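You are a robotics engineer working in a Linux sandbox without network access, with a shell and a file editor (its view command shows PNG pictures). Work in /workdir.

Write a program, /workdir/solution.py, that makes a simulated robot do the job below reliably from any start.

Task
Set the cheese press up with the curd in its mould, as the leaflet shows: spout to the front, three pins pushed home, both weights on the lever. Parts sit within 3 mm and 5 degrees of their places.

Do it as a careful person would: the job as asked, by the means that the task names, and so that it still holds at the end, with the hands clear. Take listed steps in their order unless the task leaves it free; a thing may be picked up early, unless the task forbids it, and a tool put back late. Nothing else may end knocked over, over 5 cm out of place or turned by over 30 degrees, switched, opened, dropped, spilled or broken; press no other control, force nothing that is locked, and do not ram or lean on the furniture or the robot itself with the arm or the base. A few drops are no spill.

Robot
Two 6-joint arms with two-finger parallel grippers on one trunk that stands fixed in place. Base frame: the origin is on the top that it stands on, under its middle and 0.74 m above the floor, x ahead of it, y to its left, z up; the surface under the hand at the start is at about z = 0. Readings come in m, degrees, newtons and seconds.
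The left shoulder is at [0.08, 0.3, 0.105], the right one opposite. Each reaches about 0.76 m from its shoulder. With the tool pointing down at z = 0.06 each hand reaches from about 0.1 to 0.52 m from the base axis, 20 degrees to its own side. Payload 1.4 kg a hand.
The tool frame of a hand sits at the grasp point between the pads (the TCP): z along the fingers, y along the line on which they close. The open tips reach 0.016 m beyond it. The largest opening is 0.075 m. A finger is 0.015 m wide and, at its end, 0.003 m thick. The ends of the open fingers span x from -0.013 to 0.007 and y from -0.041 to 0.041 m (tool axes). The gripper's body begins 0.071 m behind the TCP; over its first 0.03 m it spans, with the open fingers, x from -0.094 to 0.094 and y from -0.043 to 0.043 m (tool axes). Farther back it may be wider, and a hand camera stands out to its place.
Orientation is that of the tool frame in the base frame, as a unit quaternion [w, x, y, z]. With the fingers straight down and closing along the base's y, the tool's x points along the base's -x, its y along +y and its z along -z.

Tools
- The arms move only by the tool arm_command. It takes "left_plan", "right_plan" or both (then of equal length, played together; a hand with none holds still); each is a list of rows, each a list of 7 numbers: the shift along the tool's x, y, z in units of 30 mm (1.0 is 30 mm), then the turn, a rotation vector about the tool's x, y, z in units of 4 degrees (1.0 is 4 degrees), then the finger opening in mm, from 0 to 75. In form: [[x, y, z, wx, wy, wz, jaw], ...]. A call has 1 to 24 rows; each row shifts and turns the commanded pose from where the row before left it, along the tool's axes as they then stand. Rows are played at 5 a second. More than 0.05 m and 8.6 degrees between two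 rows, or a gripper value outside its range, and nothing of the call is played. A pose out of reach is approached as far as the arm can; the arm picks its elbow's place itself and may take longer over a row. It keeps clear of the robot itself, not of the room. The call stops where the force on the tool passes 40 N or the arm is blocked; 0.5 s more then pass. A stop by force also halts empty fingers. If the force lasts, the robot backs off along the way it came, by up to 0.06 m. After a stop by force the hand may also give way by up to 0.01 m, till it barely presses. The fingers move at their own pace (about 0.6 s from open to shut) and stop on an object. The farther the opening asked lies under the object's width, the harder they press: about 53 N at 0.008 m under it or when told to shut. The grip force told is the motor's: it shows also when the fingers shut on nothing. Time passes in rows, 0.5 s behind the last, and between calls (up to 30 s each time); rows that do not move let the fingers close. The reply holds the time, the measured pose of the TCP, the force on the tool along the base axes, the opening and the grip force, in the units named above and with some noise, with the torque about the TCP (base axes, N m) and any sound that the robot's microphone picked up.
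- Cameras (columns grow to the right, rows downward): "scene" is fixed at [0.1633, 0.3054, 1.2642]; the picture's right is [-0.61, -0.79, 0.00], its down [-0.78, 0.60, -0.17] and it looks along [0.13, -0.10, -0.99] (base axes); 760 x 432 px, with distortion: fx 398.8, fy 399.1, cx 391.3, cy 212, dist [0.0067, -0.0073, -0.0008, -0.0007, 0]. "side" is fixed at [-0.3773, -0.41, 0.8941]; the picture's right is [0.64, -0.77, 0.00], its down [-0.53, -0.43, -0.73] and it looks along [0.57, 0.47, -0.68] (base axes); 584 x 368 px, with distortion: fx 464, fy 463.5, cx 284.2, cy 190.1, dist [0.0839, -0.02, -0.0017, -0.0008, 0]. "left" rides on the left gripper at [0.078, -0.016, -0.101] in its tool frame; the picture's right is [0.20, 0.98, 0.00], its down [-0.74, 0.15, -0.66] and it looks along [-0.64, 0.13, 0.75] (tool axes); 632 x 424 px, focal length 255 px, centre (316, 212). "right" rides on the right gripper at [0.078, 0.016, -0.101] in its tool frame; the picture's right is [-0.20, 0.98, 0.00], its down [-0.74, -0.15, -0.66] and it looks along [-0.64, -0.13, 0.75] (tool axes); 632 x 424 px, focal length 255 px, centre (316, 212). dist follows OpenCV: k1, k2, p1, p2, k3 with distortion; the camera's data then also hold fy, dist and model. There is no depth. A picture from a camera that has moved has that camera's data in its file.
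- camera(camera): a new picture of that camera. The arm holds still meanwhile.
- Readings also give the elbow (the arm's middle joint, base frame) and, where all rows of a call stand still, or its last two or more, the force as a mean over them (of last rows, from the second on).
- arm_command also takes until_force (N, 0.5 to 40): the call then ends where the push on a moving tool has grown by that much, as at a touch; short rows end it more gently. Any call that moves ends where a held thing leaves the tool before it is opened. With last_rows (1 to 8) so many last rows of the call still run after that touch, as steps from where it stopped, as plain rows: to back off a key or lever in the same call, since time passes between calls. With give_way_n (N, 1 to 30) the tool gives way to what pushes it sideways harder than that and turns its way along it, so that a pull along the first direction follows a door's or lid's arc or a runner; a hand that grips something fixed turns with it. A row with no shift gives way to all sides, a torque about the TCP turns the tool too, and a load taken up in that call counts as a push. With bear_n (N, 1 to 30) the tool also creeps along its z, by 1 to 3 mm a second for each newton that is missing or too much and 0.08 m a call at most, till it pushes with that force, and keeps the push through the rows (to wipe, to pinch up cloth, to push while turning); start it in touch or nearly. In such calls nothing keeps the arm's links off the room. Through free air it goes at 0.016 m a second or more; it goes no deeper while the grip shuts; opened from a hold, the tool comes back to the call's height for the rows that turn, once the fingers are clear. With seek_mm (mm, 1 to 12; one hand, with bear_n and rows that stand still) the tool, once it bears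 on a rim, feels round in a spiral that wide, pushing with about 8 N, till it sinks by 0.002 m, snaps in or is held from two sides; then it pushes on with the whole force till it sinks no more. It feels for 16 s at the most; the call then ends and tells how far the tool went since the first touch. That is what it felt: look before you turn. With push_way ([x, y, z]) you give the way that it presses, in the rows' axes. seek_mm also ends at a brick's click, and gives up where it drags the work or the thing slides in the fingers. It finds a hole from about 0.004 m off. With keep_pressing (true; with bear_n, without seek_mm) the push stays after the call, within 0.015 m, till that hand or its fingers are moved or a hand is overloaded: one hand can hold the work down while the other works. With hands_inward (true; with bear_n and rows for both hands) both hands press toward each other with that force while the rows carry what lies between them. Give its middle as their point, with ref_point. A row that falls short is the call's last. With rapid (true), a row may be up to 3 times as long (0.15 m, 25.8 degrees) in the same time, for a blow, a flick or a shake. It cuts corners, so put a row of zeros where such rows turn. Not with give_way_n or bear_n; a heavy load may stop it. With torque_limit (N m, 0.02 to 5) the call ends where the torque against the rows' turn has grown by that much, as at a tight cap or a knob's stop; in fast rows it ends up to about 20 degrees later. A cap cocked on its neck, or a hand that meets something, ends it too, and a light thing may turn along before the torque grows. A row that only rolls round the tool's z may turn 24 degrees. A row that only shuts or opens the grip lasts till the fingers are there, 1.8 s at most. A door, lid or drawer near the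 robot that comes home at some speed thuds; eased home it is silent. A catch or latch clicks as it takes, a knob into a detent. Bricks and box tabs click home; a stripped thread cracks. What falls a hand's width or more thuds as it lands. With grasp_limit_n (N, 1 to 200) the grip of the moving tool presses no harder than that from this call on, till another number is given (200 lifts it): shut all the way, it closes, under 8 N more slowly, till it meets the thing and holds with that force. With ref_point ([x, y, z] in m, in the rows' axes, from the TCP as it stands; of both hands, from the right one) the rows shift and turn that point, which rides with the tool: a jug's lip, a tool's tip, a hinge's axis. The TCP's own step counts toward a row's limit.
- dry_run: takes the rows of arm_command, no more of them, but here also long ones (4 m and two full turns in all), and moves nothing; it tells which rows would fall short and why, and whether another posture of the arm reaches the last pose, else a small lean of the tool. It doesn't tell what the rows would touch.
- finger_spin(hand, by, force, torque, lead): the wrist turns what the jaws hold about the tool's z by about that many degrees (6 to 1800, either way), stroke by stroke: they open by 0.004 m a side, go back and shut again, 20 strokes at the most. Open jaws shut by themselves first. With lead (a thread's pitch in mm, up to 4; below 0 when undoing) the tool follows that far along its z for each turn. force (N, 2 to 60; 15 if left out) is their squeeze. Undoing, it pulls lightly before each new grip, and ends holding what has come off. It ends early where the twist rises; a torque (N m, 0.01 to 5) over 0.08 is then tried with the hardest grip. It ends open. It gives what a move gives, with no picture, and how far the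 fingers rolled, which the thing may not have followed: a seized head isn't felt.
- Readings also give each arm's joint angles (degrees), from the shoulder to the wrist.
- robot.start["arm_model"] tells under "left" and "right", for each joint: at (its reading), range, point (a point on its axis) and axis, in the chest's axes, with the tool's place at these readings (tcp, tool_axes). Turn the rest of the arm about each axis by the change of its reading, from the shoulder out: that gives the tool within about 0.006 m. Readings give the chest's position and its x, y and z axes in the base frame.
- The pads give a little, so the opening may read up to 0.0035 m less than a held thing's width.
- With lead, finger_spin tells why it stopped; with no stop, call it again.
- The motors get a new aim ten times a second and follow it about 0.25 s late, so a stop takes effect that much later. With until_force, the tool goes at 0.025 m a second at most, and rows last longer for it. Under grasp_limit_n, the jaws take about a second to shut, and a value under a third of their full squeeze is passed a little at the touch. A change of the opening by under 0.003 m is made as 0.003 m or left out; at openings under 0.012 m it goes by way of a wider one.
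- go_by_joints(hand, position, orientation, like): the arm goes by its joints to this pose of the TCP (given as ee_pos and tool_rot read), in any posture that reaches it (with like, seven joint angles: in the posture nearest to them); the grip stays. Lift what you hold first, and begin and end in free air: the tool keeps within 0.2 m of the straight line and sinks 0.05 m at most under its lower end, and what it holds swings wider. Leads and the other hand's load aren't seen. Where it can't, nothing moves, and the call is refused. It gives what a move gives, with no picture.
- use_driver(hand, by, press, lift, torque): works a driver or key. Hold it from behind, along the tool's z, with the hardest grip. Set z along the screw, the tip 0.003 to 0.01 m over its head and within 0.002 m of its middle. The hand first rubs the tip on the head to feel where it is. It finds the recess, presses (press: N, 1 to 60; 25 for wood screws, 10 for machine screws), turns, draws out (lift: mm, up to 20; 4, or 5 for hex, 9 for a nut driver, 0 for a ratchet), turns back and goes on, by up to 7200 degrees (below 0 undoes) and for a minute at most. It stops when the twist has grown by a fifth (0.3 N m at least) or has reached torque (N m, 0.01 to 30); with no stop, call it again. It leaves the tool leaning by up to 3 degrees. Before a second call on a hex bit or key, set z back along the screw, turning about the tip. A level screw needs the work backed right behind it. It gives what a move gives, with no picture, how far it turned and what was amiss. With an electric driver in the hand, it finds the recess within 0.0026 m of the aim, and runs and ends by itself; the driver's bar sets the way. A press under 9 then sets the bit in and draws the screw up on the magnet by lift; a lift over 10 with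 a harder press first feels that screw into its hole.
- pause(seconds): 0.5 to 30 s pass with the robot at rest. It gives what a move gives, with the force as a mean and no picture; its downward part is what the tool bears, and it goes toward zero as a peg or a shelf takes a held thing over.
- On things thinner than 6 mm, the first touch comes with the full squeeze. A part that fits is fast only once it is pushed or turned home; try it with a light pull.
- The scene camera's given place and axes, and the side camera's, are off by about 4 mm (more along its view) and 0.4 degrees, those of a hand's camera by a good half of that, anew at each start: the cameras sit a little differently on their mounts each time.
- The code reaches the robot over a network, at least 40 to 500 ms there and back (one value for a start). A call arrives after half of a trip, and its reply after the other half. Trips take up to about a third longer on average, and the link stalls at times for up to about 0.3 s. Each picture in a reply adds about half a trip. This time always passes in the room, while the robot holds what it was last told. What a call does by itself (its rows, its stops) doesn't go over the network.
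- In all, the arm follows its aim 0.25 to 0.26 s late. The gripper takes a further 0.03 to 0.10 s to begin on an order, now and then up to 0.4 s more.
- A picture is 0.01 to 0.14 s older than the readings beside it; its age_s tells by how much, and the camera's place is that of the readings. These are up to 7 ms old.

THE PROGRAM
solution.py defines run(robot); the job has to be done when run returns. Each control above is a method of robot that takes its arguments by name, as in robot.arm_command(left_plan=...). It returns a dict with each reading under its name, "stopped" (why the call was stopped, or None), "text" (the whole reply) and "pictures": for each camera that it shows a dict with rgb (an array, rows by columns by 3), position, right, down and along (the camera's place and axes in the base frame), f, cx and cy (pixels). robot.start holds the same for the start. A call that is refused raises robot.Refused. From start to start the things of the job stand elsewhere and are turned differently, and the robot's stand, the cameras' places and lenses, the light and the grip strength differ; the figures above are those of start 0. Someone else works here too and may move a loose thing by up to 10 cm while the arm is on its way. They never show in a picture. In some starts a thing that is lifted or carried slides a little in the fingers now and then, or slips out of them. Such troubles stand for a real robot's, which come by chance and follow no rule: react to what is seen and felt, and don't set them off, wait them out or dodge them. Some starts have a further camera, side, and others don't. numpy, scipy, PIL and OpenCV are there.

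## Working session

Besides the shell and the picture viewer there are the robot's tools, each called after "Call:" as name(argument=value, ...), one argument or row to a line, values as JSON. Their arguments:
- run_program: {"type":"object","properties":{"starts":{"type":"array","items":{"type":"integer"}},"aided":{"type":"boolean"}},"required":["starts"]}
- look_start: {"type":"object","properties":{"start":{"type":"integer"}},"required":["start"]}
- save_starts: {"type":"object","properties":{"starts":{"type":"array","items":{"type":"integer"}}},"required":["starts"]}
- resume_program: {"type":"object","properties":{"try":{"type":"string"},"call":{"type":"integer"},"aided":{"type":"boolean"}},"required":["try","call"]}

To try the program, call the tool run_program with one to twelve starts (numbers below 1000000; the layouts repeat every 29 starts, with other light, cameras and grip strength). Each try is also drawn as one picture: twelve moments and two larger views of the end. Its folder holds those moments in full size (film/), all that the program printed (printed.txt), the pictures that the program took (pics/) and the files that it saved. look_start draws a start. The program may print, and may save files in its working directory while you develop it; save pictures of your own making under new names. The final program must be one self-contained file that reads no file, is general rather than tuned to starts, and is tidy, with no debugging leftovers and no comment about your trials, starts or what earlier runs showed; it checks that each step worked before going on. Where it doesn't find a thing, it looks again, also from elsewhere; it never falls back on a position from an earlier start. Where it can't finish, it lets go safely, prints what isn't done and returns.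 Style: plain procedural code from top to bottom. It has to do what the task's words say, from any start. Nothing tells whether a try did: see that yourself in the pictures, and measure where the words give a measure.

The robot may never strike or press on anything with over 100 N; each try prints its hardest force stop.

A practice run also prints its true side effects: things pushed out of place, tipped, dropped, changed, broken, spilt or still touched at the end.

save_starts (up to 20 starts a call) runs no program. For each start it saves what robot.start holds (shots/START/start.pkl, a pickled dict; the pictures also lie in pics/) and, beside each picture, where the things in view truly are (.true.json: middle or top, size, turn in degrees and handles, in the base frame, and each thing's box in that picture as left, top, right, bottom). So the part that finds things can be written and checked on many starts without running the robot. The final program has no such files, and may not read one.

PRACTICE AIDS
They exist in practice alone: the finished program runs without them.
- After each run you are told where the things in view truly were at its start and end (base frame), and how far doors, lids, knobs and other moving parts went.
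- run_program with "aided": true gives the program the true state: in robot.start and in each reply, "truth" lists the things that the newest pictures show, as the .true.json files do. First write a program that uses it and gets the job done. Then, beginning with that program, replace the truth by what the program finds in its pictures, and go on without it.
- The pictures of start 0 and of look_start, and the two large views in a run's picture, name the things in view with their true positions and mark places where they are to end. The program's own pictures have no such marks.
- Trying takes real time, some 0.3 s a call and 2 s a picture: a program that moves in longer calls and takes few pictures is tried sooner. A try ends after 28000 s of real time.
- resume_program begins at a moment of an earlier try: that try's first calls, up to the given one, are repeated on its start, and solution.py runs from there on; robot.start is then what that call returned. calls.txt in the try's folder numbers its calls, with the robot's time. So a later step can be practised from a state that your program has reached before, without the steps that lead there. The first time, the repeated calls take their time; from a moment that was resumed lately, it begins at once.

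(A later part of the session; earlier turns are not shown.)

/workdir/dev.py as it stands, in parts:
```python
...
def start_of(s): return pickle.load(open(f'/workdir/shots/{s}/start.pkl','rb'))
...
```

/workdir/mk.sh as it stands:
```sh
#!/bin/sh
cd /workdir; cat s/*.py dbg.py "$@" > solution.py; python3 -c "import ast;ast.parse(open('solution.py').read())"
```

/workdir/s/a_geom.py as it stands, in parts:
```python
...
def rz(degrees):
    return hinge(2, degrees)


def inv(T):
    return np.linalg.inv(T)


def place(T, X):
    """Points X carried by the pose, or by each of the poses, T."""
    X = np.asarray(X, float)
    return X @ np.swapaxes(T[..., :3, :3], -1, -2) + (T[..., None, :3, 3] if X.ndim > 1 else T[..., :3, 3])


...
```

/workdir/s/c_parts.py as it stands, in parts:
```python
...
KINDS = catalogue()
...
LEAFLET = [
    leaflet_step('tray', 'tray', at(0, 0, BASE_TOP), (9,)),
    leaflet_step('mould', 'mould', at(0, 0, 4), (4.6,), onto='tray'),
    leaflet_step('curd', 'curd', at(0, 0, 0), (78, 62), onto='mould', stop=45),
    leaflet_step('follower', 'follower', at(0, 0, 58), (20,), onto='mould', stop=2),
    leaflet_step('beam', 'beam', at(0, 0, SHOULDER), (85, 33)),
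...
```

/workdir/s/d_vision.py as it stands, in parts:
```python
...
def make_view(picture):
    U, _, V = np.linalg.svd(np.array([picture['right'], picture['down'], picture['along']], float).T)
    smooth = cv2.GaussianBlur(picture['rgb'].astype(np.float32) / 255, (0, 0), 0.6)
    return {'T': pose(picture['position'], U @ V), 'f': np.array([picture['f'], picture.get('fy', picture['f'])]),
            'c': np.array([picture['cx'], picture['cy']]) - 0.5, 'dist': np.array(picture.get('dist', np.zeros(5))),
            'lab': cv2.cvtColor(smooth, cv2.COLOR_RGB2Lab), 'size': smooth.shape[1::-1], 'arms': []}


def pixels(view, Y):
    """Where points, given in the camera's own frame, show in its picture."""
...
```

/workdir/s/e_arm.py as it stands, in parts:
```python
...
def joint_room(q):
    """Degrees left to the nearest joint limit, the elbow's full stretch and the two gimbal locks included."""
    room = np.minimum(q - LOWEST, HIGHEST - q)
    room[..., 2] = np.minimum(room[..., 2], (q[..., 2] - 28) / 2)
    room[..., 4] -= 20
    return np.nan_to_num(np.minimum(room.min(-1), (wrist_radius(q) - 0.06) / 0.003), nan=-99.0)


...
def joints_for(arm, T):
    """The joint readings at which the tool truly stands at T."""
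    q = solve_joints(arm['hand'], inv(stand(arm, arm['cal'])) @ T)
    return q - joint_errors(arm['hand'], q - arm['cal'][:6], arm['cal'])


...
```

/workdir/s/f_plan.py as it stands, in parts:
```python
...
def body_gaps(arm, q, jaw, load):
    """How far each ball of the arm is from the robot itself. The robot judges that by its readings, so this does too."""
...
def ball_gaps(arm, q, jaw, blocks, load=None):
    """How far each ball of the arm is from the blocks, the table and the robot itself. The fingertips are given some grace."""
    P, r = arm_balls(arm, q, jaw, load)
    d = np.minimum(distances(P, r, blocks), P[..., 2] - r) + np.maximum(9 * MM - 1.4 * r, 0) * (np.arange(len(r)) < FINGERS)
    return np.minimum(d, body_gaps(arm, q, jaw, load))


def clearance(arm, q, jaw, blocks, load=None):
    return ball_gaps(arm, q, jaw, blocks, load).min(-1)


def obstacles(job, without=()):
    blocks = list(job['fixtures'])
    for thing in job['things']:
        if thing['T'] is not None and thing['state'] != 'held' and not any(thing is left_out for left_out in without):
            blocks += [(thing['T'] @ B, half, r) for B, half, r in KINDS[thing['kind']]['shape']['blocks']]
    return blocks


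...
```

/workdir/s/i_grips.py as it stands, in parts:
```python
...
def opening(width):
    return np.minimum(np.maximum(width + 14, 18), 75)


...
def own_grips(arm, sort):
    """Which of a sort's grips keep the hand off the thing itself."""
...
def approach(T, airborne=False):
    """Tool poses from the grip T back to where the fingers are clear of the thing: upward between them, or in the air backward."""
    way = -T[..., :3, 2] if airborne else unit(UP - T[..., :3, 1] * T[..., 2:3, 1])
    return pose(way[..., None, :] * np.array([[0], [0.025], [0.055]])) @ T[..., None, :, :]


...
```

Call:
run_program(
  starts=[1001,1002,1003,1004,1005,1006,1007,1008,1009,1010,1011,1012],
)

```text
start 1001: the program ran to its end; ended at 1505 s after 813 calls; force stops 0; side effects: none; picture: runs/041_start1001/film.png
truly, at the start (base frame, m): steel whey tray middle [0.158, 0.465, 0.009], turned 70.0 degrees; white cheese mould middle [0.239, 0.29, 0.039], turned -111.0 degrees; fresh curd middle [0.389, 0.338, 0.035], turned -152.0 degrees; green follower middle [0.488, 0.072, 0.017], turned 53.0 degrees; oak cross beam middle [0.207, -0.07, 0.012], turned -115.0 degrees; red press pin middle [0.349, -0.08, 0.008], turned -90.0 degrees; red press pin middle [0.343, -0.129, 0.008], turned -86.0 degrees; red press pin middle [0.339, -0.17, 0.008], turned -92.0 degrees; beech plunger middle [0.091, 0.181, 0.037], turned 101.0 degrees; ash lever middle [0.475, -0.123, 0.028], turned -116.0 degrees; iron press weight middle [0.169, -0.271, 0.009], turned -118.0 degrees; iron press weight middle [0.354, -0.289, 0.009], turned -76.0 degrees; curd stand middle [0.391, 0.361, 0.003], turned -107.0 degrees; plunger stand middle [0.233, 0.135, 0.013],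 turned -90.0 degrees; cheese press leaflet middle [0.631, 0.448, 0.133], turned -91.0 degrees
truly, at the end (base frame, m): steel whey tray middle [0.344, 0.119, 0.031], turned -89.0 degrees; white cheese mould middle [0.357, 0.119, 0.065], turned -159.0 degrees; fresh curd middle [0.356, 0.118, 0.055], turned 158.0 degrees; green follower middle [0.357, 0.119, 0.101], turned 79.0 degrees; oak cross beam middle [0.358, 0.12, 0.152], turned -90.0 degrees; red press pin middle [0.346, 0.22, 0.152], turned -90.0 degrees; red press pin middle [0.355, 0.22, 0.206], turned -90.0 degrees; red press pin middle [0.346, 0.02, 0.152], turned -89.0 degrees; beech plunger middle [0.359, 0.12, 0.154], turned 63.0 degrees; ash lever middle [0.359, 0.106, 0.218], turned -90.0 degrees; iron press weight middle [0.36, -0.015, 0.229], turned 27.0 degrees; iron press weight middle [0.36, -0.014, 0.212], turned -31.0 degrees; separator disc middle [0.163, -0.876, 0.013], turned -90.0 degrees; separator disc middle [0.255, -0.876, 0.013], turned -90.0 degrees
second weight, try 1: the weight is no longer where it was seen
second weight, try 2: the right arm was stopped: stopped in row 20 (right hand): the held thing left the tool; the commanded pose is now the measured one
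The cheese press is set up.

start 1002: the program ran to its end; ended at 1746 s after 872 calls; force stops 0; side effects: none; picture: runs/041_start1002/film.png
truly, at the start (base frame, m): steel whey tray middle [0.334, 0.386, 0.009], turned 104.0 degrees; white cheese mould middle [0.156, 0.168, 0.039], turned -76.0 degrees; fresh curd middle [0.426, 0.225, 0.035], turned 46.0 degrees; green follower middle [0.247, 0.141, 0.017], turned -98.0 degrees; oak cross beam middle [0.178, -0.145, 0.012], turned -102.0 degrees; red press pin middle [0.291, -0.183, 0.008], turned -70.0 degrees; red press pin middle [0.328, -0.242, 0.008], turned -102.0 degrees; red press pin middle [0.354, -0.309, 0.008], turned 114.0 degrees; beech plunger middle [0.485, -0.033, 0.037], turned 96.0 degrees; ash lever middle [0.518, -0.241, 0.028], turned -119.0 degrees; iron press weight middle [0.257, -0.382, 0.009], turned -94.0 degrees; iron press weight middle [0.346, -0.404, 0.009], turned -56.0 degrees; curd stand middle [0.406, 0.234, 0.003], turned -86.0 degrees; cheese press leaflet middle [0.617, 0.309, 0.133], turned -80.0 degrees; plunger stand middle [0.233, 0.035, 0.013], turned -90.0 degrees
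truly, at the end (base frame, m): steel whey tray middle [0.346, 0.02, 0.031], turned -92.0 degrees; white cheese mould middle [0.359, 0.019, 0.065], turned -70.0 degrees; fresh curd middle [0.358, 0.018, 0.055], turned 19.0 degrees; green follower middle [0.359, 0.019, 0.101], turned -123.0 degrees; oak cross beam middle [0.358, 0.02, 0.152], turned -90.0 degrees; red press pin middle [0.356, 0.12, 0.206], turned -90.0 degrees; red press pin middle [0.346, -0.08, 0.152], turned -89.0 degrees; red press pin middle [0.346, 0.12, 0.152], turned -90.0 degrees; beech plunger middle [0.359, 0.02, 0.154], turned 76.0 degrees; ash lever middle [0.358, 0.005, 0.218], turned -90.0 degrees; iron press weight middle [0.359, -0.117, 0.212], turned -16.0 degrees; iron press weight middle [0.36, -0.116, 0.229], turned -5.0 degrees
left pin, try 1: the pin had to be put down to be taken anew
lever pin, try 1: the lever pin is not in its seat
second weight, try 1: the weight has slipped out of the fingers
The cheese press is set up.

start 1003: the program ran to its end; ended at 1713 s after 859 calls; force stops 0; side effects: none; picture: runs/041_start1003/film.png
truly, at the start (base frame, m): steel whey tray middle [0.322, 0.504, 0.009], turned 80.0 degrees; white cheese mould middle [0.243, 0.291, 0.039], turned 96.0 degrees; fresh curd middle [0.382, 0.294, 0.035], turned -81.0 degrees; green follower middle [0.166, 0.177, 0.017], turned -111.0 degrees; oak cross beam middle [0.154, -0.109, 0.012], turned 76.0 degrees; red press pin middle [0.406, -0.109, 0.008], turned -62.0 degrees; red press pin middle [0.375, -0.19, 0.008], turned -91.0 degrees; red press pin middle [0.268, -0.184, 0.008], turned -75.0 degrees; beech plunger middle [0.542, 0.045, 0.037], turned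 61.0 degrees; ash lever middle [0.511, -0.181, 0.028], turned -106.0 degrees; iron press weight middle [0.28, -0.303, 0.009], turned -92.0 degrees; iron press weight middle [0.376, -0.338, 0.009], turned -75.0 degrees; curd stand middle [0.382, 0.294, 0.003], turned -81.0 degrees; cheese press leaflet middle [0.607, 0.465, 0.133], turned -83.0 degrees; plunger stand middle [0.233, 0.085, 0.013], turned -90.0 degrees
truly, at the end (base frame, m): steel whey tray middle [0.345, 0.071, 0.031], turned -89.0 degrees; white cheese mould middle [0.359, 0.07, 0.065], turned -4.0 degrees; fresh curd middle [0.36, 0.07, 0.055], turned -115.0 degrees; green follower middle [0.358, 0.072, 0.101], turned -138.0 degrees; oak cross beam middle [0.359, 0.07, 0.152], turned 90.0 degrees; red press pin middle [0.346, 0.17, 0.152], turned -89.0 degrees; red press pin middle [0.355, 0.17, 0.206], turned -89.0 degrees; red press pin middle [0.346, -0.03, 0.152], turned -90.0 degrees; beech plunger middle [0.359, 0.07, 0.154], turned 51.0 degrees; ash lever middle [0.359, 0.055, 0.218], turned -89.0 degrees; iron press weight middle [0.361, -0.066, 0.212], turned -31.0 degrees; iron press weight middle [0.361, -0.066, 0.229], turned -22.0 degrees; separator disc middle [0.163, -0.926, 0.013], turned -90.0 degrees
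mould, try 1: the left arm was stopped: out of reach
mould, try 2: the left arm has not kept to its way
right pin, try 1: the right pin is not in its seat
The cheese press is set up.

start 1004: the program ran to its end; ended at 1783 s after 819 calls; force stops 0; side effects: none; picture: runs/041_start1004/film.png
truly, at the start (base frame, m): steel whey tray middle [0.291, 0.556, 0.009], turned -18.0 degrees; white cheese mould middle [0.197, 0.316, 0.039], turned 82.0 degrees; fresh curd middle [0.375, 0.322, 0.035], turned -88.0 degrees; green follower middle [0.482, 0.221, 0.017], turned 54.0 degrees; oak cross beam middle [0.165, -0.076, 0.012], turned -122.0 degrees; red press pin middle [0.333, -0.072, 0.008], turned 140.0 degrees; red press pin middle [0.35, -0.131, 0.008], turned -90.0 degrees; red press pin middle [0.455, -0.114, 0.008], turned -61.0 degrees; beech plunger middle [0.12, 0.174, 0.037], turned -87.0 degrees; ash lever middle [0.557, -0.179, 0.028], turned -95.0 degrees; iron press weight middle [0.201, -0.259, 0.009], turned -100.0 degrees; iron press weight middle [0.324, -0.318, 0.009], turned -76.0 degrees; curd stand middle [0.375, 0.322, 0.003], turned -88.0 degrees; plunger stand middle [0.233, 0.135, 0.013], turned -90.0 degrees; cheese press leaflet middle [0.664, 0.437, 0.133], turned -91.0 degrees
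truly, at the end (base frame, m): steel whey tray middle [0.345, 0.12, 0.031], turned -90.0 degrees; white cheese mould middle [0.358, 0.12, 0.065], turned 21.0 degrees; fresh curd middle [0.358, 0.12, 0.055], turned -125.0 degrees; green follower middle [0.358, 0.12, 0.101], turned 63.0 degrees; oak cross beam middle [0.359, 0.12, 0.152], turned -90.0 degrees; red press pin middle [0.355, 0.22, 0.206], turned -90.0 degrees; red press pin middle [0.346, 0.22, 0.152], turned -90.0 degrees; red press pin middle [0.346, 0.02, 0.152], turned -89.0 degrees; beech plunger middle [0.359, 0.12, 0.154], turned -154.0 degrees; ash lever middle [0.358, 0.105, 0.218], turned -90.0 degrees; iron press weight middle [0.358, -0.016, 0.212], turned -83.0 degrees; iron press weight middle [0.357, -0.015, 0.229], turned -28.0 degrees; separator disc middle [0.163, -0.876, 0.013], turned -90.0 degrees
tray, try 1: the left arm was stopped: stopped in row 6 (left hand): the held thing left the tool; the commanded pose is now the measured one
right pin, try 1: the right pin is not in its seat
second weight, try 1: the weight is not in the fingers as it was taken
The cheese press is set up.

start 1005: the program ran to its end; ended at 1628 s after 806 calls; force stops 0; side effects: none; picture: runs/041_start1005/film.png
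truly, at the start (base frame, m): steel whey tray middle [0.327, 0.491, 0.009], turned -6.0 degrees; white cheese mould middle [0.228, 0.266, 0.039], turned -112.0 degrees; fresh curd middle [0.369, 0.275, 0.035], turned -82.0 degrees; green follower middle [0.115, 0.007, 0.017], turned -148.0 degrees; oak cross beam middle [0.256, -0.148, 0.012], turned -91.0 degrees; red press pin middle [0.353, -0.134, 0.008], turned -67.0 degrees; red press pin middle [0.353, -0.182, 0.008], turned -90.0 degrees; red press pin middle [0.389, -0.262, 0.008], turned -64.0 degrees; beech plunger middle [0.233, 0.056, 0.037], turned 178.0 degrees; ash lever middle [0.5, -0.262, 0.028], turned -100.0 degrees; iron press weight middle [0.262, -0.336, 0.009], turned -85.0 degrees; iron press weight middle [0.335, -0.353, 0.009], turned 173.0 degrees; curd stand middle [0.369, 0.275, 0.003], turned -82.0 degrees; cheese press leaflet middle [0.609, 0.444, 0.133], turned -83.0 degrees; plunger stand middle [0.233, 0.101, 0.013], turned -94.0 degrees
truly, at the end (base frame, m): steel whey tray middle [0.344, 0.07, 0.031], turned -90.0 degrees; white cheese mould middle [0.358, 0.07, 0.065], turned -142.0 degrees; green follower middle [0.358, 0.07, 0.101], turned -94.0 degrees; oak cross beam middle [0.358, 0.07, 0.152], turned -90.0 degrees; red press pin middle [0.355, 0.17, 0.206], turned -90.0 degrees; red press pin middle [0.346, -0.03, 0.152], turned -89.0 degrees; red press pin middle [0.346, 0.17, 0.152], turned -89.0 degrees; beech plunger middle [0.359, 0.07, 0.154], turned -166.0 degrees; ash lever middle [0.358, 0.056, 0.218], turned -90.0 degrees; iron press weight middle [0.359, -0.065, 0.229], turned -14.0 degrees; iron press weight middle [0.359, -0.064, 0.212], turned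 -129.0 degrees; separator disc middle [0.163, -0.926, 0.013], turned -90.0 degrees
The cheese press is set up.

start 1006: the program ran to its end; ended at 1655 s after 838 calls; force stops 0; side effects: none; picture: runs/041_start1006/film.png
truly, at the start (base frame, m): steel whey tray middle [0.185, 0.618, 0.009], turned 35.0 degrees; white cheese mould middle [0.215, 0.379, 0.039], turned -68.0 degrees; fresh curd middle [0.414, 0.43, 0.035], turned 27.0 degrees; green follower middle [0.496, 0.211, 0.017], turned 4.0 degrees; oak cross beam middle [0.111, 0.038, 0.012], turned 89.0 degrees; red press pin middle [0.286, 0.046, 0.008], turned -82.0 degrees; red press pin middle [0.268, -0.024, 0.008], turned -115.0 degrees; red press pin middle [0.335, -0.074, 0.008], turned -85.0 degrees; beech plunger middle [0.153, 0.23, 0.037], turned -99.0 degrees; ash lever middle [0.446, -0.094, 0.028], turned -82.0 degrees; iron press weight middle [0.173, -0.187, 0.009], turned -60.0 degrees; iron press weight middle [0.29, -0.174, 0.009], turned -54.0 degrees; curd stand middle [0.397, 0.451, 0.003], turned -82.0 degrees; plunger stand middle [0.233, 0.235, 0.013], turned -90.0 degrees; cheese press leaflet middle [0.577, 0.55, 0.133], turned -87.0 degrees
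truly, at the end (base frame, m): steel whey tray middle [0.344, 0.22, 0.031], turned -90.0 degrees; white cheese mould middle [0.358, 0.22, 0.065], turned -146.0 degrees; green follower middle [0.358, 0.22, 0.101], turned 45.0 degrees; oak cross beam middle [0.359, 0.22, 0.152], turned 90.0 degrees; red press pin middle [0.356, 0.32, 0.206], turned -90.0 degrees; red press pin middle [0.346, 0.12, 0.152], turned -90.0 degrees; red press pin middle [0.346, 0.32, 0.152], turned -90.0 degrees; beech plunger middle [0.358, 0.22, 0.154], turned -145.0 degrees; ash lever middle [0.359, 0.205, 0.218], turned -90.0 degrees; iron press weight middle [0.359, 0.085, 0.212], turned -38.0 degrees; iron press weight middle [0.359, 0.084, 0.229], turned -34.0 degrees; separator disc middle [0.163, -0.776, 0.013], turned -90.0 degrees; separator disc middle [0.255, -0.776, 0.013], turned -90.0 degrees; separator disc middle [0.163, -0.869, 0.013], turned -90.0 degrees; separator disc middle [0.255, -0.869, 0.013], turned -90.0 degrees
beam, try 1: the beam is not where it was seen
second weight, try 1: the second weight is not in its seat
The cheese press is set up.

start 1007: the program ran to its end; ended at 672 s after 314 calls; force stops 0; side effects: none; picture: runs/041_start1007/film.png
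truly, at the start (base frame, m): steel whey tray middle [0.325, 0.318, 0.009], turned 115.0 degrees; white cheese mould middle [0.279, 0.159, 0.039], turned -72.0 degrees; fresh curd middle [0.403, 0.153, 0.035], turned -84.0 degrees; green follower middle [0.101, 0.1, 0.017], turned 165.0 degrees; oak cross beam middle [0.165, -0.275, 0.012], turned -97.0 degrees; red press pin middle [0.384, -0.247, 0.008], turned -92.0 degrees; red press pin middle [0.293, -0.328, 0.008], turned -98.0 degrees; red press pin middle [0.406, -0.357, 0.008], turned -73.0 degrees; beech plunger middle [0.45, -0.024, 0.037], turned -104.0 degrees; ash lever middle [0.562, -0.382, 0.028], turned -65.0 degrees; iron press weight middle [0.232, -0.48, 0.009], turned -66.0 degrees; iron press weight middle [0.34, -0.481, 0.009], turned 134.0 degrees; curd stand middle [0.403, 0.153, 0.003], turned -84.0 degrees; cheese press leaflet middle [0.61, 0.326, 0.133], turned -93.0 degrees; plunger stand middle [0.233, -0.065, 0.013], turned -90.0 degrees
truly, at the end (base frame, m): steel whey tray middle [0.346, -0.08, 0.031], turned -89.0 degrees; white cheese mould middle [0.359, -0.08, 0.065], turned -101.0 degrees; fresh curd middle [0.359, -0.08, 0.055], turned -101.0 degrees; green follower middle [0.101, 0.1, 0.017], turned 165.0 degrees; oak cross beam middle [0.165, -0.275, 0.012], turned -97.0 degrees; red press pin middle [0.384, -0.247, 0.008], turned -92.0 degrees; red press pin middle [0.293, -0.328, 0.008], turned -98.0 degrees; red press pin middle [0.406, -0.357, 0.008], turned -73.0 degrees; beech plunger middle [0.45, -0.024, 0.037], turned -104.0 degrees; ash lever middle [0.562, -0.382, 0.028], turned -65.0 degrees; iron press weight middle [0.232, -0.48, 0.009], turned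 -66.0 degrees; iron press weight middle [0.34, -0.481, 0.009], turned 134.0 degrees
The mould has come out of its seat.
follower, try 1: no grip on the follower
follower, try 2: no grip on the follower
follower, try 3: no grip on the follower
follower, try 4: no grip on the follower
follower, try 5: no grip on the follower
follower, try 6: no grip on the follower
follower, try 7: no grip on the follower
follower, try 8: no grip on the follower
follower, try 9: no grip on the follower
Stopped: the follower could not be set.
Not done: follower, beam, left pin, right pin, plunger, lever, lever pin, first weight, second weight.

start 1008: the program ran to its end; ended at 1489 s after 809 calls; force stops 0; side effects: none; picture: runs/041_start1008/film.png
truly, at the start (base frame, m): steel whey tray middle [0.274, 0.625, 0.009], turned -18.0 degrees; white cheese mould middle [0.222, 0.454, 0.039], turned -63.0 degrees; fresh curd middle [0.427, 0.412, 0.035], turned -102.0 degrees; green follower middle [0.499, 0.218, 0.017], turned 49.0 degrees; oak cross beam middle [0.146, 0.123, 0.012], turned -99.0 degrees; red press pin middle [0.306, 0.029, 0.008], turned -84.0 degrees; red press pin middle [0.312, -0.032, 0.008], turned -104.0 degrees; red press pin middle [0.415, -0.014, 0.008], turned -121.0 degrees; beech plunger middle [0.319, 0.409, 0.037], turned 152.0 degrees; ash lever middle [0.542, -0.01, 0.028], turned -65.0 degrees; iron press weight middle [0.249, -0.157, 0.009], turned -112.0 degrees; iron press weight middle [0.365, -0.19, 0.009], turned -97.0 degrees; curd stand middle [0.427, 0.412, 0.003], turned -102.0 degrees; plunger stand middle [0.233, 0.235, 0.013], turned -90.0 degrees; cheese press leaflet middle [0.635, 0.556, 0.133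], turned -91.0 degrees
truly, at the end (base frame, m): steel whey tray middle [0.345, 0.219, 0.031], turned -89.0 degrees; white cheese mould middle [0.358, 0.22, 0.065], turned 114.0 degrees; green follower middle [0.357, 0.22, 0.101], turned 97.0 degrees; oak cross beam middle [0.359, 0.22, 0.152], turned -90.0 degrees; red press pin middle [0.356, 0.32, 0.205], turned -90.0 degrees; red press pin middle [0.346, 0.12, 0.152], turned -91.0 degrees; red press pin middle [0.346, 0.32, 0.152], turned -91.0 degrees; beech plunger middle [0.359, 0.22, 0.154], turned -28.0 degrees; ash lever middle [0.359, 0.205, 0.218], turned -90.0 degrees; iron press weight middle [0.359, 0.083, 0.212], turned -88.0 degrees; iron press weight middle [0.359, 0.083, 0.229], turned -75.0 degrees; separator disc middle [0.163, -0.776, 0.013], turned -90.0 degrees; separator disc middle [0.163, -0.869, 0.013], turned -90.0 degrees; separator disc middle [0.255, -0.776, 0.013], turned -90.0 degrees; separator disc middle [0.255, -0.869, 0.013], turned -90.0 degrees
tray, try 1: the left arm was stopped: stopped in row 7 (left hand): the held thing left the tool; the commanded pose is now the measured one
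mould, try 1: the left arm was stopped: stopped in row 5 (left hand): the held thing left the tool; the commanded pose is now the measured one
The mould has come out of its seat.
plunger, try 1: the plunger is not where it was seen
plunger, try 2: the plunger had to be put down to be taken anew
The cheese press is set up.

start 1009: the program ran to its end; ended at 1568 s after 874 calls; force stops 0; side effects: none; picture: runs/041_start1009/film.png
truly, at the start (base frame, m): steel whey tray middle [0.218, 0.673, 0.009], turned 141.0 degrees; white cheese mould middle [0.216, 0.375, 0.039], turned -94.0 degrees; fresh curd middle [0.362, 0.487, 0.035], turned -107.0 degrees; green follower middle [0.081, 0.153, 0.017], turned -178.0 degrees; oak cross beam middle [0.254, -0.013, 0.012], turned -95.0 degrees; red press pin middle [0.353, 0.048, 0.008], turned -92.0 degrees; red press pin middle [0.397, -0.028, 0.008], turned -60.0 degrees; red press pin middle [0.348, -0.1, 0.008], turned -86.0 degrees; beech plunger middle [0.453, 0.227, 0.037], turned 133.0 degrees; ash lever middle [0.515, -0.035, 0.028], turned -112.0 degrees; iron press weight middle [0.17, -0.104, 0.009], turned 117.0 degrees; iron press weight middle [0.345, -0.219, 0.009], turned -117.0 degrees; plunger stand middle [0.233, 0.235, 0.013], turned -90.0 degrees; curd stand middle [0.362, 0.487, 0.003], turned -107.0 degrees; cheese press leaflet middle [0.615, 0.519, 0.133], turned -74.0 degrees
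truly, at the end (base frame, m): steel whey tray middle [0.345, 0.22, 0.031], turned -90.0 degrees; white cheese mould middle [0.358, 0.219, 0.065], turned -173.0 degrees; fresh curd middle [0.358, 0.218, 0.055], turned -154.0 degrees; green follower middle [0.357, 0.22, 0.101], turned -25.0 degrees; oak cross beam middle [0.358, 0.22, 0.152], turned -90.0 degrees; red press pin middle [0.356, 0.32, 0.206], turned -90.0 degrees; red press pin middle [0.346, 0.32, 0.152], turned -89.0 degrees; red press pin middle [0.346, 0.12, 0.152], turned -90.0 degrees; beech plunger middle [0.359, 0.22, 0.154], turned -153.0 degrees; ash lever middle [0.358, 0.206, 0.218], turned -90.0 degrees; iron press weight middle [0.358, 0.086, 0.212], turned 150.0 degrees; iron press weight middle [0.358, 0.085, 0.229], turned -90.0 degrees; separator disc middle [0.163, -0.776, 0.013], turned -90.0 degrees; separator disc middle [0.255, -0.776, 0.013], turned -90.0 degrees; separator disc middle [0.163, -0.869, 0.013], turned -90.0 degrees; separator disc middle [0.255, -0.869, 0.013], turned -90.0 degrees
tray, try 1: the tray has met something on its way
beam, try 1: the beam has met something on its way
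right pin, try 1: the right pin is not in its seat
The cheese press is set up.

start 1010: the program ran to its end; ended at 1482 s after 829 calls; force stops 0; side effects: none; picture: runs/041_start1010/film.png
truly, at the start (base frame, m): steel whey tray middle [0.25, 0.055, 0.009], turned -163.0 degrees; white cheese mould middle [0.308, -0.079, 0.039], turned -90.0 degrees; fresh curd middle [0.404, -0.037, 0.035], turned -83.0 degrees; green follower middle [0.25, -0.482, 0.017], turned -113.0 degrees; oak cross beam middle [0.101, -0.555, 0.012], turned 114.0 degrees; red press pin middle [0.438, -0.471, 0.008], turned -59.0 degrees; red press pin middle [0.452, -0.559, 0.008], turned -113.0 degrees; red press pin middle [0.266, -0.572, 0.008], turned -115.0 degrees; beech plunger middle [0.193, -0.139, 0.037], turned -29.0 degrees; ash lever middle [0.569, -0.549, 0.028], turned -81.0 degrees; iron press weight middle [0.267, -0.647, 0.009], turned -88.0 degrees; iron press weight middle [0.369, -0.641, 0.009], turned -105.0 degrees; cheese press leaflet middle [0.591, 0.1, 0.133], turned -83.0 degrees; curd stand middle [0.404, -0.037, 0.003], turned -83.0 degrees; plunger stand middle [0.222, -0.173, 0.013], turned -123.0 degrees
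truly, at the end (base frame, m): steel whey tray middle [0.346, -0.279, 0.031], turned -91.0 degrees; white cheese mould middle [0.359, -0.279, 0.065], turned -136.0 degrees; fresh curd middle [0.36, -0.279, 0.055], turned -122.0 degrees; green follower middle [0.358, -0.278, 0.101], turned -71.0 degrees; oak cross beam middle [0.358, -0.28, 0.152], turned 90.0 degrees; red press pin middle [0.346, -0.38, 0.152], turned -91.0 degrees; red press pin middle [0.346, -0.18, 0.152], turned -90.0 degrees; red press pin middle [0.356, -0.18, 0.206], turned -90.0 degrees; beech plunger middle [0.358, -0.281, 0.154], turned -60.0 degrees; ash lever middle [0.357, -0.295, 0.218], turned -90.0 degrees; iron press weight middle [0.357, -0.415, 0.212], turned -71.0 degrees; iron press weight middle [0.357, -0.416, 0.229], turned -74.0 degrees
The cheese press is set up.

start 1011: the program ran to its end; ended at 1363 s after 713 calls; force stops 0; side effects: none; picture: runs/041_start1011/film.png
truly, at the start (base frame, m): steel whey tray middle [0.206, 0.422, 0.009], turned -7.0 degrees; white cheese mould middle [0.204, 0.243, 0.039], turned -123.0 degrees; fresh curd middle [0.357, 0.252, 0.035], turned -144.0 degrees; green follower middle [0.149, 0.046, 0.017], turned -109.0 degrees; oak cross beam middle [0.25, -0.179, 0.012], turned -86.0 degrees; red press pin middle [0.367, -0.166, 0.008], turned -113.0 degrees; red press pin middle [0.367, -0.213, 0.008], turned -89.0 degrees; red press pin middle [0.342, -0.293, 0.008], turned -9.0 degrees; beech plunger middle [0.154, -0.083, 0.037], turned -82.0 degrees; ash lever middle [0.497, -0.235, 0.028], turned -82.0 degrees; iron press weight middle [0.176, -0.236, 0.009], turned -87.0 degrees; iron press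 weight middle [0.386, -0.384, 0.009], turned -79.0 degrees; curd stand middle [0.356, 0.276, 0.003], turned -76.0 degrees; cheese press leaflet middle [0.538, 0.306, 0.133], turned -86.0 degrees; plunger stand middle [0.233, 0.035, 0.013], turned -90.0 degrees
truly, at the end (base frame, m): steel whey tray middle [0.344, 0.02, 0.031], turned -90.0 degrees; white cheese mould middle [0.357, 0.021, 0.065], turned -156.0 degrees; fresh curd middle [0.357, 0.021, 0.055], turned -175.0 degrees; green follower middle [0.357, 0.022, 0.101], turned -87.0 degrees; oak cross beam middle [0.358, 0.02, 0.152], turned -90.0 degrees; red press pin middle [0.355, 0.12, 0.206], turned -90.0 degrees; red press pin middle [0.346, -0.08, 0.152], turned -90.0 degrees; red press pin middle [0.346, 0.12, 0.152], turned -90.0 degrees; beech plunger middle [0.359, 0.02, 0.154], turned -42.0 degrees; ash lever middle [0.357, 0.005, 0.218], turned -90.0 degrees; iron press weight middle [0.358, -0.117, 0.212], turned -42.0 degrees; iron press weight middle [0.357, -0.116, 0.229], turned -32.0 degrees
plunger, try 1: the plunger is not where it was seen
The cheese press is set up.

start 1012: the program ran to its end; ended at 1599 s after 861 calls; force stops 0; side effects: none; picture: runs/041_start1012/film.png
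truly, at the start (base frame, m): steel whey tray middle [0.267, 0.497, 0.009], turned 95.0 degrees; white cheese mould middle [0.3, 0.322, 0.039], turned -86.0 degrees; fresh curd middle [0.446, 0.344, 0.035], turned -88.0 degrees; green follower middle [0.224, 0.218, 0.017], turned 165.0 degrees; oak cross beam middle [0.15, -0.149, 0.012], turned -16.0 degrees; red press pin middle [0.264, -0.025, 0.008], turned -126.0 degrees; red press pin middle [0.364, -0.086, 0.008], turned -119.0 degrees; red press pin middle [0.416, -0.171, 0.008], turned -86.0 degrees; beech plunger middle [0.486, 0.143, 0.037], turned 45.0 degrees; ash lever middle [0.518, -0.199, 0.028], turned -81.0 degrees; iron press weight middle [0.212, -0.262, 0.009], turned -64.0 degrees; iron press weight middle [0.385, -0.238, 0.009], turned -83.0 degrees; curd stand middle [0.446, 0.344, 0.003], turned -88.0 degrees; plunger stand middle [0.233, 0.135, 0.013], turned -90.0 degrees; cheese press leaflet middle [0.627, 0.426, 0.133], turned -98.0 degrees
truly, at the end (base frame, m): steel whey tray middle [0.344, 0.12, 0.031], turned -92.0 degrees; white cheese mould middle [0.358, 0.12, 0.065], turned -115.0 degrees; fresh curd middle [0.359, 0.12, 0.055], turned -131.0 degrees; green follower middle [0.357, 0.121, 0.101], turned 136.0 degrees; oak cross beam middle [0.359, 0.12, 0.152], turned 90.0 degrees; red press pin middle [0.346, 0.02, 0.152], turned -89.0 degrees; red press pin middle [0.346, 0.22, 0.152], turned -89.0 degrees; red press pin middle [0.356, 0.22, 0.206], turned -90.0 degrees; beech plunger middle [0.359, 0.12, 0.154], turned 93.0 degrees; ash lever middle [0.357, 0.106, 0.218], turned -90.0 degrees; iron press weight middle [0.357, -0.015, 0.229], turned -33.0 degrees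; iron press weight middle [0.358, -0.014, 0.212], turned -49.0 degrees; separator disc middle [0.163, -0.876, 0.013], turned -90.0 degrees
beam, try 1: the left arm was stopped: stopped in row 5 (left hand): the held thing left the tool; the commanded pose is now the measured one
The cheese press is set up.
```

```bash
cd /workdir
./mk.sh && cat dev.py | head -40 && awk '/^===== curd/{p=1} /^===== follower/{p=0} p' runs/040_start143/log.txt | grep -v "^sight\|^travel\|snap" | cut -c1-130 | tail -32
```

```text
MODE='dev'
import glob,pickle,json,time,sys,os
for f in sorted(glob.glob('/workdir/s/*.py')): exec(compile(open(f).read(),f,'exec'))
np.set_printoptions(precision=3,suppress=True,linewidth=170)
def load_truth(s):
    d={}
    for c in('scene','side','left','right'):
        p=f'/workdir/shots/{s}/pics/000_{c}.true.json'
        if os.path.exists(p):
            tr=json.load(open(p)); tr=tr if isinstance(tr,list) else tr['things']
            for t in tr: d[(t['name'],tuple(t['centre']))]=t
    return list(d.values())
def true_things(tr):
    out=[]
    for t in tr:
        n=t['name']; k=n if n in KINDS else n.split()[-1]
        if k not in KINDS: continue
        c=np.array(t['centre']);c[2]=t['foot_top_z'][0]; a=t['yaw']
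        T=pose(t['centre'])@rz(a+90) if k=='pin' else pose(c)@rz(a+90)@at(13,0,0) if k=='tray' else pose(c)@rz(a+90)
        out.append({'kind':k,'T':T,'state':'loose'})
    return out
YP={s:y for y,ss in {.2206:(10,12,20,22,23),.1706:(7,27),.1206:(0,5,6,9,13,15,18,26),.0706:(4,17,19),.0206:(3,8,16,25),-.0794:(11,14,21,28),-.1794:(1,),-.2794:(2,24)}.items() for s in ss}
def draw(view,forms,rgb,s=2,im=None,col=(0,255,0),blockers=()):
    if im is None: im=cv2.resize((255*(rgb[...,::-1]/255.)**0.7).astype(np.uint8),None,fx=s,fy=s,interpolation=cv2.INTER_CUBIC)
    for f in forms:
        pr=probe(view,view['T'],f,list(blockers)+view['arms'],2)
        if pr is None: continue
        for p in pr['uv']: cv2.circle(im,tuple(((p+0.5)*s*16-8).astype(int)),int(16*max(1,s/3)),col,-1,cv2.LINE_AA,4)
    return im
def rpose(r,h):
    w,x,y,z=r[h+'_tool_rot']; return pose(r[h+'_ee_pos'],Rotation.from_quat([x,y,z,w]).as_matrix())
def start_of(s): return pickle.load(open(f'/workdir/shots/{s}/start.pkl','rb'))
exec(open('/workdir/dbg.py').read())
def loadall(p):
    f=open(p,'rb'); D=[]
    while True:
        try: D.append(pickle.load(f))
        except EOFError: return D
def jac(h,q):
    fr=link_frames(h,q)[6]; return np.stack([offset(link_frames(h,q+1e-3*np.eye(6)[j])[6],fr)/np.radians(1e-3) for j in range(6)],1)
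found 0.97 192 [0.3 1.2 -0.3 0.2 0.0 0.0] E[0.1 7.2 -0.2]
near 0.94 385 [-0.1 -0.2 0.1 -0.1 0.0 -0.0] E[0.1 7.1 -0.1]
shut 65.10 16.20 [0.8 0.2 0.2 0.1 -0.4 -0.0]
in hand 0.88 182 65.10 [0.7 0.2 0.3 -0.1 0.5 0.0] E[-0.2 7.3 -0.3]
onto 0.91 182 [-0.1 -0.0 0.1 0.0 -0.0 -0.0] E[0.2 6.3 -0.3 y-0.2]
in hand 0.88 192 65.10 [0.1 -0.0 -0.1 0.0 0.0 -0.0] E[-0.3 6.1 0.0]
view from right 120 1.53
onto 0.89 282 [0.2 0.1 -0.1 0.0 0.0 -0.1] E[0.3 6.3 -0.4 y-0.2]
in hand 0.81 268 65.10 [-0.1 0.0 0.0 0.0 -0.1 -0.0] E[0.0 6.2 -0.1]
onto 0.83 259 [0.2 0.0 -0.3 0.1 0.0 0.0] E[0.5 6.4 -0.7 y-0.2]
in hand 0.73 251 65.10 [-0.1 0.0 0.3 0.1 0.2 -0.0] E[0.6 5.8 -0.2]
line up 6.46 1.04 1.04
onto 0.83 259 [0.0 0.0 -0.1 0.0 0.0 -0.0] E[0.6 6.4 -0.8 y-0.2]
in hand 0.72 241 65.10 [-0.1 0.0 0.1 0.0 0.1 -0.0] E[0.6 5.7 -0.2]
line up 6.60 0.94 0.94
onto 0.80 247 [0.0 -0.0 -0.1 0.0 0.0 0.0] E[0.6 6.4 -0.9 y-0.2]
in hand 0.72 246 65.10 [0.0 -0.0 -0.1 0.0 -0.0 -0.0] E[0.1 6.1 0.0]
line up 6.87 0.58 0.58
feed -1.00 0.75 0.69 [-0.5 0.4 0.0 -0.2 0.1 0.3] [-0.1 0.3 1.0] None
feed -2.75 -0.24 1.05 [-0.7 0.7 0.0 -0.2 0.1 0.4] [0.1 0.3 2.5] None
onto 0.83 263 [0.0 -0.0 0.0 0.0 0.0 0.1] E[0.6 6.3 -0.9 y-0.2]
in hand 0.77 246 65.10 [-0.1 -0.0 0.1 0.1 -0.2 -0.0] E[1.1 5.7 -0.3]
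entered 0.55 0.52
feed -1.00 0.56 0.63 [-0.2 0.6 -0.0 -0.3 -0.2 0.2] [-0.7 0.5 -0.4] None
feed -2.56 0.46 0.45 [-0.4 0.2 -0.0 -0.3 -0.2 0.2] [0.6 0.0 2.8] None
onto 0.81 257 [-0.0 -0.0 0.0 0.0 0.0 -0.0] E[0.6 6.3 -0.9 y-0.2]
in hand 0.79 257 65.10 [0.1 -0.0 -0.0 -0.0 0.2 0.0] E[0.7 5.7 -0.8]
release 1.02 0.86
withdraw 1 [9.2 9.8 10.4 13.9]
withdraw 1 [15.2 20.6 22.3 26.3]
onto 0.80 250 [-0.0 -0.0 -0.0 0.0 -0.0 0.3] E[0.6 6.2 -0.9 y0.1]
seated mould [103.0] 1.25 0.31 E[0.5 5.9 -0.1]
```

Call:
run_program(
  starts=[1007],
  aided=true,
)

```text
start 1007: the program ran to its end; ended at 525 s after 274 calls; force stops 0; side effects: none; picture: runs/042_start1007/film.png
truly, at the start (base frame, m): steel whey tray middle [0.325, 0.318, 0.009], turned 115.0 degrees; white cheese mould middle [0.279, 0.159, 0.039], turned -72.0 degrees; fresh curd middle [0.403, 0.153, 0.035], turned -84.0 degrees; green follower middle [0.101, 0.1, 0.017], turned 165.0 degrees; oak cross beam middle [0.165, -0.275, 0.012], turned -97.0 degrees; red press pin middle [0.384, -0.247, 0.008], turned -92.0 degrees; red press pin middle [0.293, -0.328, 0.008], turned -98.0 degrees; red press pin middle [0.406, -0.357, 0.008], turned -73.0 degrees; beech plunger middle [0.45, -0.024, 0.037], turned -104.0 degrees; ash lever middle [0.562, -0.382, 0.028], turned -65.0 degrees; iron press weight middle [0.232, -0.48, 0.009], turned -66.0 degrees; iron press weight middle [0.34, -0.481, 0.009], turned 134.0 degrees; curd stand middle [0.403, 0.153, 0.003], turned -84.0 degrees; cheese press leaflet middle [0.61, 0.326, 0.133], turned -93.0 degrees; plunger stand middle [0.233, -0.065, 0.013], turned -90.0 degrees
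truly, at the end (base frame, m): steel whey tray middle [0.344, -0.08, 0.031], turned -89.0 degrees; white cheese mould middle [0.358, -0.08, 0.065], turned -100.0 degrees; fresh curd middle [0.358, -0.081, 0.055], turned -105.0 degrees; green follower middle [0.101, 0.1, 0.017], turned 165.0 degrees; oak cross beam middle [0.165, -0.275, 0.012], turned -97.0 degrees; red press pin middle [0.384, -0.247, 0.008], turned -92.0 degrees; red press pin middle [0.293, -0.328, 0.008], turned -98.0 degrees; red press pin middle [0.406, -0.357, 0.008], turned -73.0 degrees; beech plunger middle [0.45, -0.024, 0.037], turned -104.0 degrees; ash lever middle [0.562, -0.382, 0.028], turned -65.0 degrees; iron press weight middle [0.232, -0.48, 0.009], turned -66.0 degrees; iron press weight middle [0.34, -0.481, 0.009], turned 134.0 degrees
follower, try 1: no grip on the follower
follower, try 2: no grip on the follower
follower, try 3: no grip on the follower
follower, try 4: no grip on the follower
follower, try 5: no grip on the follower
follower, try 6: no grip on the follower
follower, try 7: no grip on the follower
follower, try 8: no grip on the follower
follower, try 9: no grip on the follower
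Stopped: the follower could not be set.
Not done: follower, beam, left pin, right pin, plunger, lever, lever pin, first weight, second weight.
```

```bash
cd /workdir && export OMP_NUM_THREADS=1 && cat > /tmp/g.py <<'EOF'
exec(open('/workdir/dev.py').read())
job,calls,cmd=pickle.load(open('runs/042_start1007/job_follower.pkl','rb'))
step=LEAFLET[3]; thing=[t for t in job['things'] if t['kind']=='follower'][0]
print(thing['T'][:3,3], [ (h,a['cal'][:11].round(1)) for h,a in job['arms'].items()])
for t in job['things']:
    if t['T'] is not None and np.linalg.norm(t['T'][:2,3]-thing['T'][:2,3])<0.2: print(t['kind'],t['T'][:3,3])
K=KINDS['follower']
for h,arm in job['arms'].items():
    g=own_grips(arm,'follower'); G=K['turns'][:,None]@K['grips'][g]
    T=approach(thing['T']@G); q=joints_for(arm,T)
    jr=joint_room(q).min(-1); ok=jr>0
    print(h,'reachable',ok.sum(),'of',ok.size, jr.max())
    if not ok.any(): continue
    jaw=np.broadcast_to(opening(K['widths'][g]),ok.shape)[ok][:,None]
    b=obstacles(job,[thing])
    c1=clearance(arm,q[ok],jaw,b).min(-1); c2=clearance(arm,q[ok],jaw,b+arm['mate']).min(-1); c0=body_gaps(arm,q[ok],jaw,None).min(-1).min(-1)
    o=np.argsort(-c2)[:6]
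    for i in o:
        d=ball_gaps(arm,q[ok][i],jaw[i],b+arm['mate']); print(np.round([c1[i]*1e3,c2[i]*1e3,c0[i]*1e3,jr[ok][i]],1),np.unravel_index(d.argmin(),d.shape),d.shape,q[ok][i][0].round(0), np.degrees(np.arccos(-G[ok][i][2,2])).round())
EOF
python3 /tmp/g.py
```

```text
[ 0.11  0.11 -0.  ] [('left', array([-0.5,  0.7, -0.4, -0.9, -2.2,  2.2,  2.4, 13. , -3.4,  0.3, -1. ])), ('right', array([-0.1, -0.2,  0.1,  0.1, -0.3,  2.8, 10.1,  6.1, -0.9,  0. , -0.6]))]
follower [ 0.11  0.11 -0.  ]
plunger [0.11 0.09 0.  ]
left reachable 188 of 624 32.9102282103492
[ 0.6  0.6  1.9 32.4] (np.int64(0), np.int64(19)) (3, 105) [ 77. -22. 143.  39.  92.   1.] 20.0
[ 0.5  0.5 17.7 32.9] (np.int64(0), np.int64(53)) (3, 105) [ 78. -21. 142.  40.  98.  17.] 20.0
[ 0.5  0.5 39.9 11.9] (np.int64(0), np.int64(18)) (3, 105) [ 76.   9. 118.  64.  91.  -0.] 10.0
[ 0.4  0.4 40.  12.2] (np.int64(0), np.int64(52)) (3, 105) [ 72.   9. 118.  63.  89.  11.] 10.0
[ 0.4  0.4 32.4 23.5] (np.int64(0), np.int64(22)) (3, 105) [ 76.  -6. 130.  51.  91.   1.] 5.0
[ 0.4  0.4 23.6 27.3] (np.int64(0), np.int64(19)) (3, 105) [ 76. -11. 134.  47.  92.   1.] 10.0
right reachable 180 of 624 45.74201069110798
[ 0.7  0.7 40.  33.6] (np.int64(0), np.int64(51)) (3, 105) [ 82.  18. 104.  34.  79. -26.] 25.0
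[ 0.6  0.6 40.  32.1] (np.int64(0), np.int64(17)) (3, 105) [ 81.  20. 102.  38.  74. -41.] 25.0
[ 0.4  0.4 39.3 36.7] (np.int64(0), np.int64(56)) (3, 105) [ 81.  15. 110.  26.  77. -26.] 30.0
[ 0.3  0.3 36.1 42.8] (np.int64(0), np.int64(52)) (3, 105) [ 79.   9. 122.  12.  72. -25.] 40.0
[ 0.3  0.3 35.7 45.7] (np.int64(0), np.int64(53)) (3, 105) [ 78.   7. 127.   4.  69. -24.] 45.0
[ 0.3  0.3 40.  34.8] (np.int64(0), np.int64(22)) (3, 105) [ 79.  17. 107.  32.  70. -41.] 30.0
```

```bash
cd /workdir && grep "^search\|^gone" runs/042_start1007/log.txt | head -24 | cut -c1-70; ls runs/042_start1007/pics | head -8; echo; for f in runs/03[4-9]_*/log.txt runs/040_*/log.txt; do grep -h "^search plunger \[" $f | head -1 | cut -c16-21; done | tr '\n' ' '
```

```text
search press [62.1] [365.0 -72.3 -0.1]
search leaflet [44.3] [613.0 335.1 -0.1]
search tray [83.2] [319.2 319.1 -0.0]
search beam [92.3] [172.5 -266.3 -0.1]
search lever [88.0] [569.6 -373.7 -0.0]
search follower [83.0] [109.6 106.9 -0.0]
search weight [91.7] [349.2 -471.0 -0.0]
search weight [86.9] [241.4 -469.5 -0.0]
search pin [77.6] [413.2 -348.1 8.0]
search pin [75.3] [300.6 -319.4 8.0]
search pin [62.8] [390.8 -238.8 8.0]
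search mould [81.2] [284.1 167.1 0.0]
search curd [71.8 71.2] [406.9 161.6 0.0]
search plunger [80.1] [115.0 95.0 0.0]
search plunger stand [95.0] [240.4 -57.5 -0.0]
search curd stand [25.6] [6.2 -3.5 0.0]
search curd stand [0.0] 
search curd stand [0.0] 
search curd stand [24.8] [4.6 -3.1 -0.0]
search curd stand [100.0] [409.4 160.5 -0.0]
000_left.json
000_left.png
000_right.json
000_right.png
000_scene.json
000_scene.png
000_side.json
000_side.png

[78.2] [63.5] [90.9] [75.1] [96.0] [83.3] [60.6] [71.9] [97.4] [91.8] [78.3] [80.2] [90.8] [81.5] [89.9] [91.9] [89.3] [84.9] [86.5] [60.6] [82.0] [92.1] [82.9] [82.1] [85.0] [77.1] [90.9] [93.4] [92.8] [88.4] [81.4] [91.7] [99.8] [79.2] [71.2] [70.3] [77.4] [91.7] [81.8] [90.4] [87.9] [89.7] 
```

```bash
cd /workdir && f=$(ls runs/042_start1007/pics/*scene.png | sed -n 2p) && python3 -c "
import cv2,sys
im=cv2.imread('$f'); cv2.imwrite('v/a.png',cv2.resize(im[110:310,290:560],None,fx=3,fy=3,interpolation=cv2.INTER_CUBIC))"; echo $f
```

```text
runs/042_start1007/pics/005_scene.png
```

View /workdir/v/a.png

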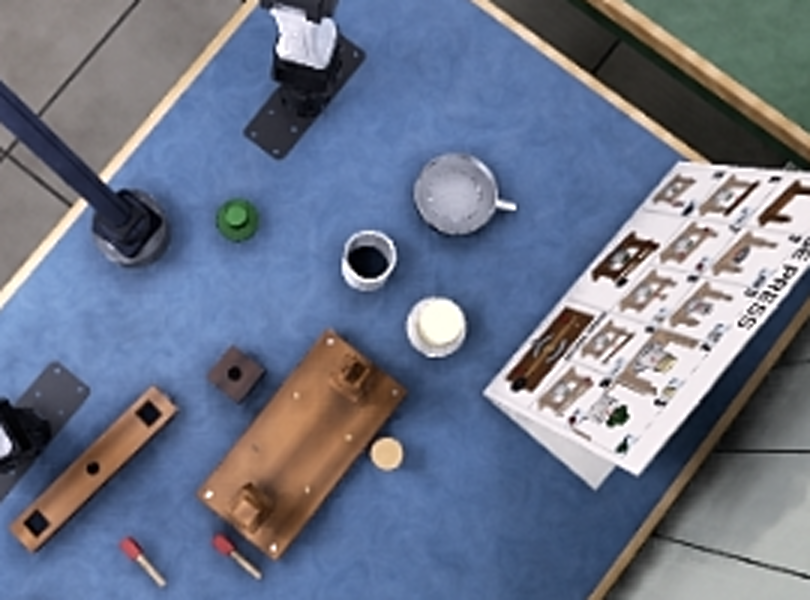

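```bash
cd /workdir && export OMP_NUM_THREADS=1 && cat > /tmp/g.py <<'EOF'
exec(open('/workdir/dev.py').read())
R={}
for s in range(49):
    st=start_of(s)
    for c in st['pictures']:
        v=make_view(st['pictures'][c]); p=f'/workdir/shots/{s}/pics/000_{c}.true.json'
        tr=json.load(open(p)); tr=tr if isinstance(tr,list) else tr['things']
        for t in tr:
            k=t['name'].split()[-1]
            if k in('plunger','beam','lever','follower') and c in('scene','side'):
                X=np.array(t['centre']); X[2]=t['foot_top_z'][1] if k!='lever' else 0.02
                if k=='beam': X=X+(rz(t['yaw'])[:3,0])*0.04
                u,w=np.rint(pixels(v,place(inv(v['T']),X))).astype(int)
                if 0<=u<v['size'][0] and 0<=w<v['size'][1]:
                    L,a,b=v['lab'][w,u]
                    if b/(L+16)>0.03: R.setdefault(k,[]).append(a/(L+16))
for k,r in R.items(): print(k,len(r),np.percentile(r,[0,5,50,95,100]))
EOF
python3 /tmp/g.py; awk '/^===== curd/{p=1} /^===== follower/{p=0} p' runs/040_start143/log.txt | grep "^seated\|^sunk\|^release" | cut -c1-110; grep -h "^seated mould" runs/03[6-9]_*/log.txt runs/040_*/log.txt | sed 's/.*\] \([0-9.]*\) \([0-9.]*\) E.*/\1 \2/' | awk '$1>2||$2>1.5{printf "%s/%s ",$1,$2} END{print NR}'
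```

```text
follower 90 [-0.59 -0.47 -0.41 -0.22 -0.01]
beam 90 [0.06 0.08 0.16 0.23 0.25]
plunger 87 [-0.05 -0.02  0.02  0.05  0.24]
lever 72 [-0.06 -0.02  0.02  0.23  0.38]
release 44.73 0.91
sunk -0.037897747 0.023563478 0.116098315
sunk -0.0056636557 0.05662897 nan
seated mould [84.2 91.5] 6.44 3.22 E[-0.2 6.2 -0.3]
seated mould [86.4 96.2] 6.64 3.21 E[-0.2 6.2 0.1]
release 1.02 0.86
seated mould [103.0] 1.25 0.31 E[0.5 5.9 -0.1]
4.57/2.74 4.70/2.46 1.24/2.03 6.84/9.23 1.60/3.26 6.18/9.16 5.72/9.22 6.03/1.71 6.13/1.48 6.44/3.22 6.64/3.21 2.16/0.20 116
```

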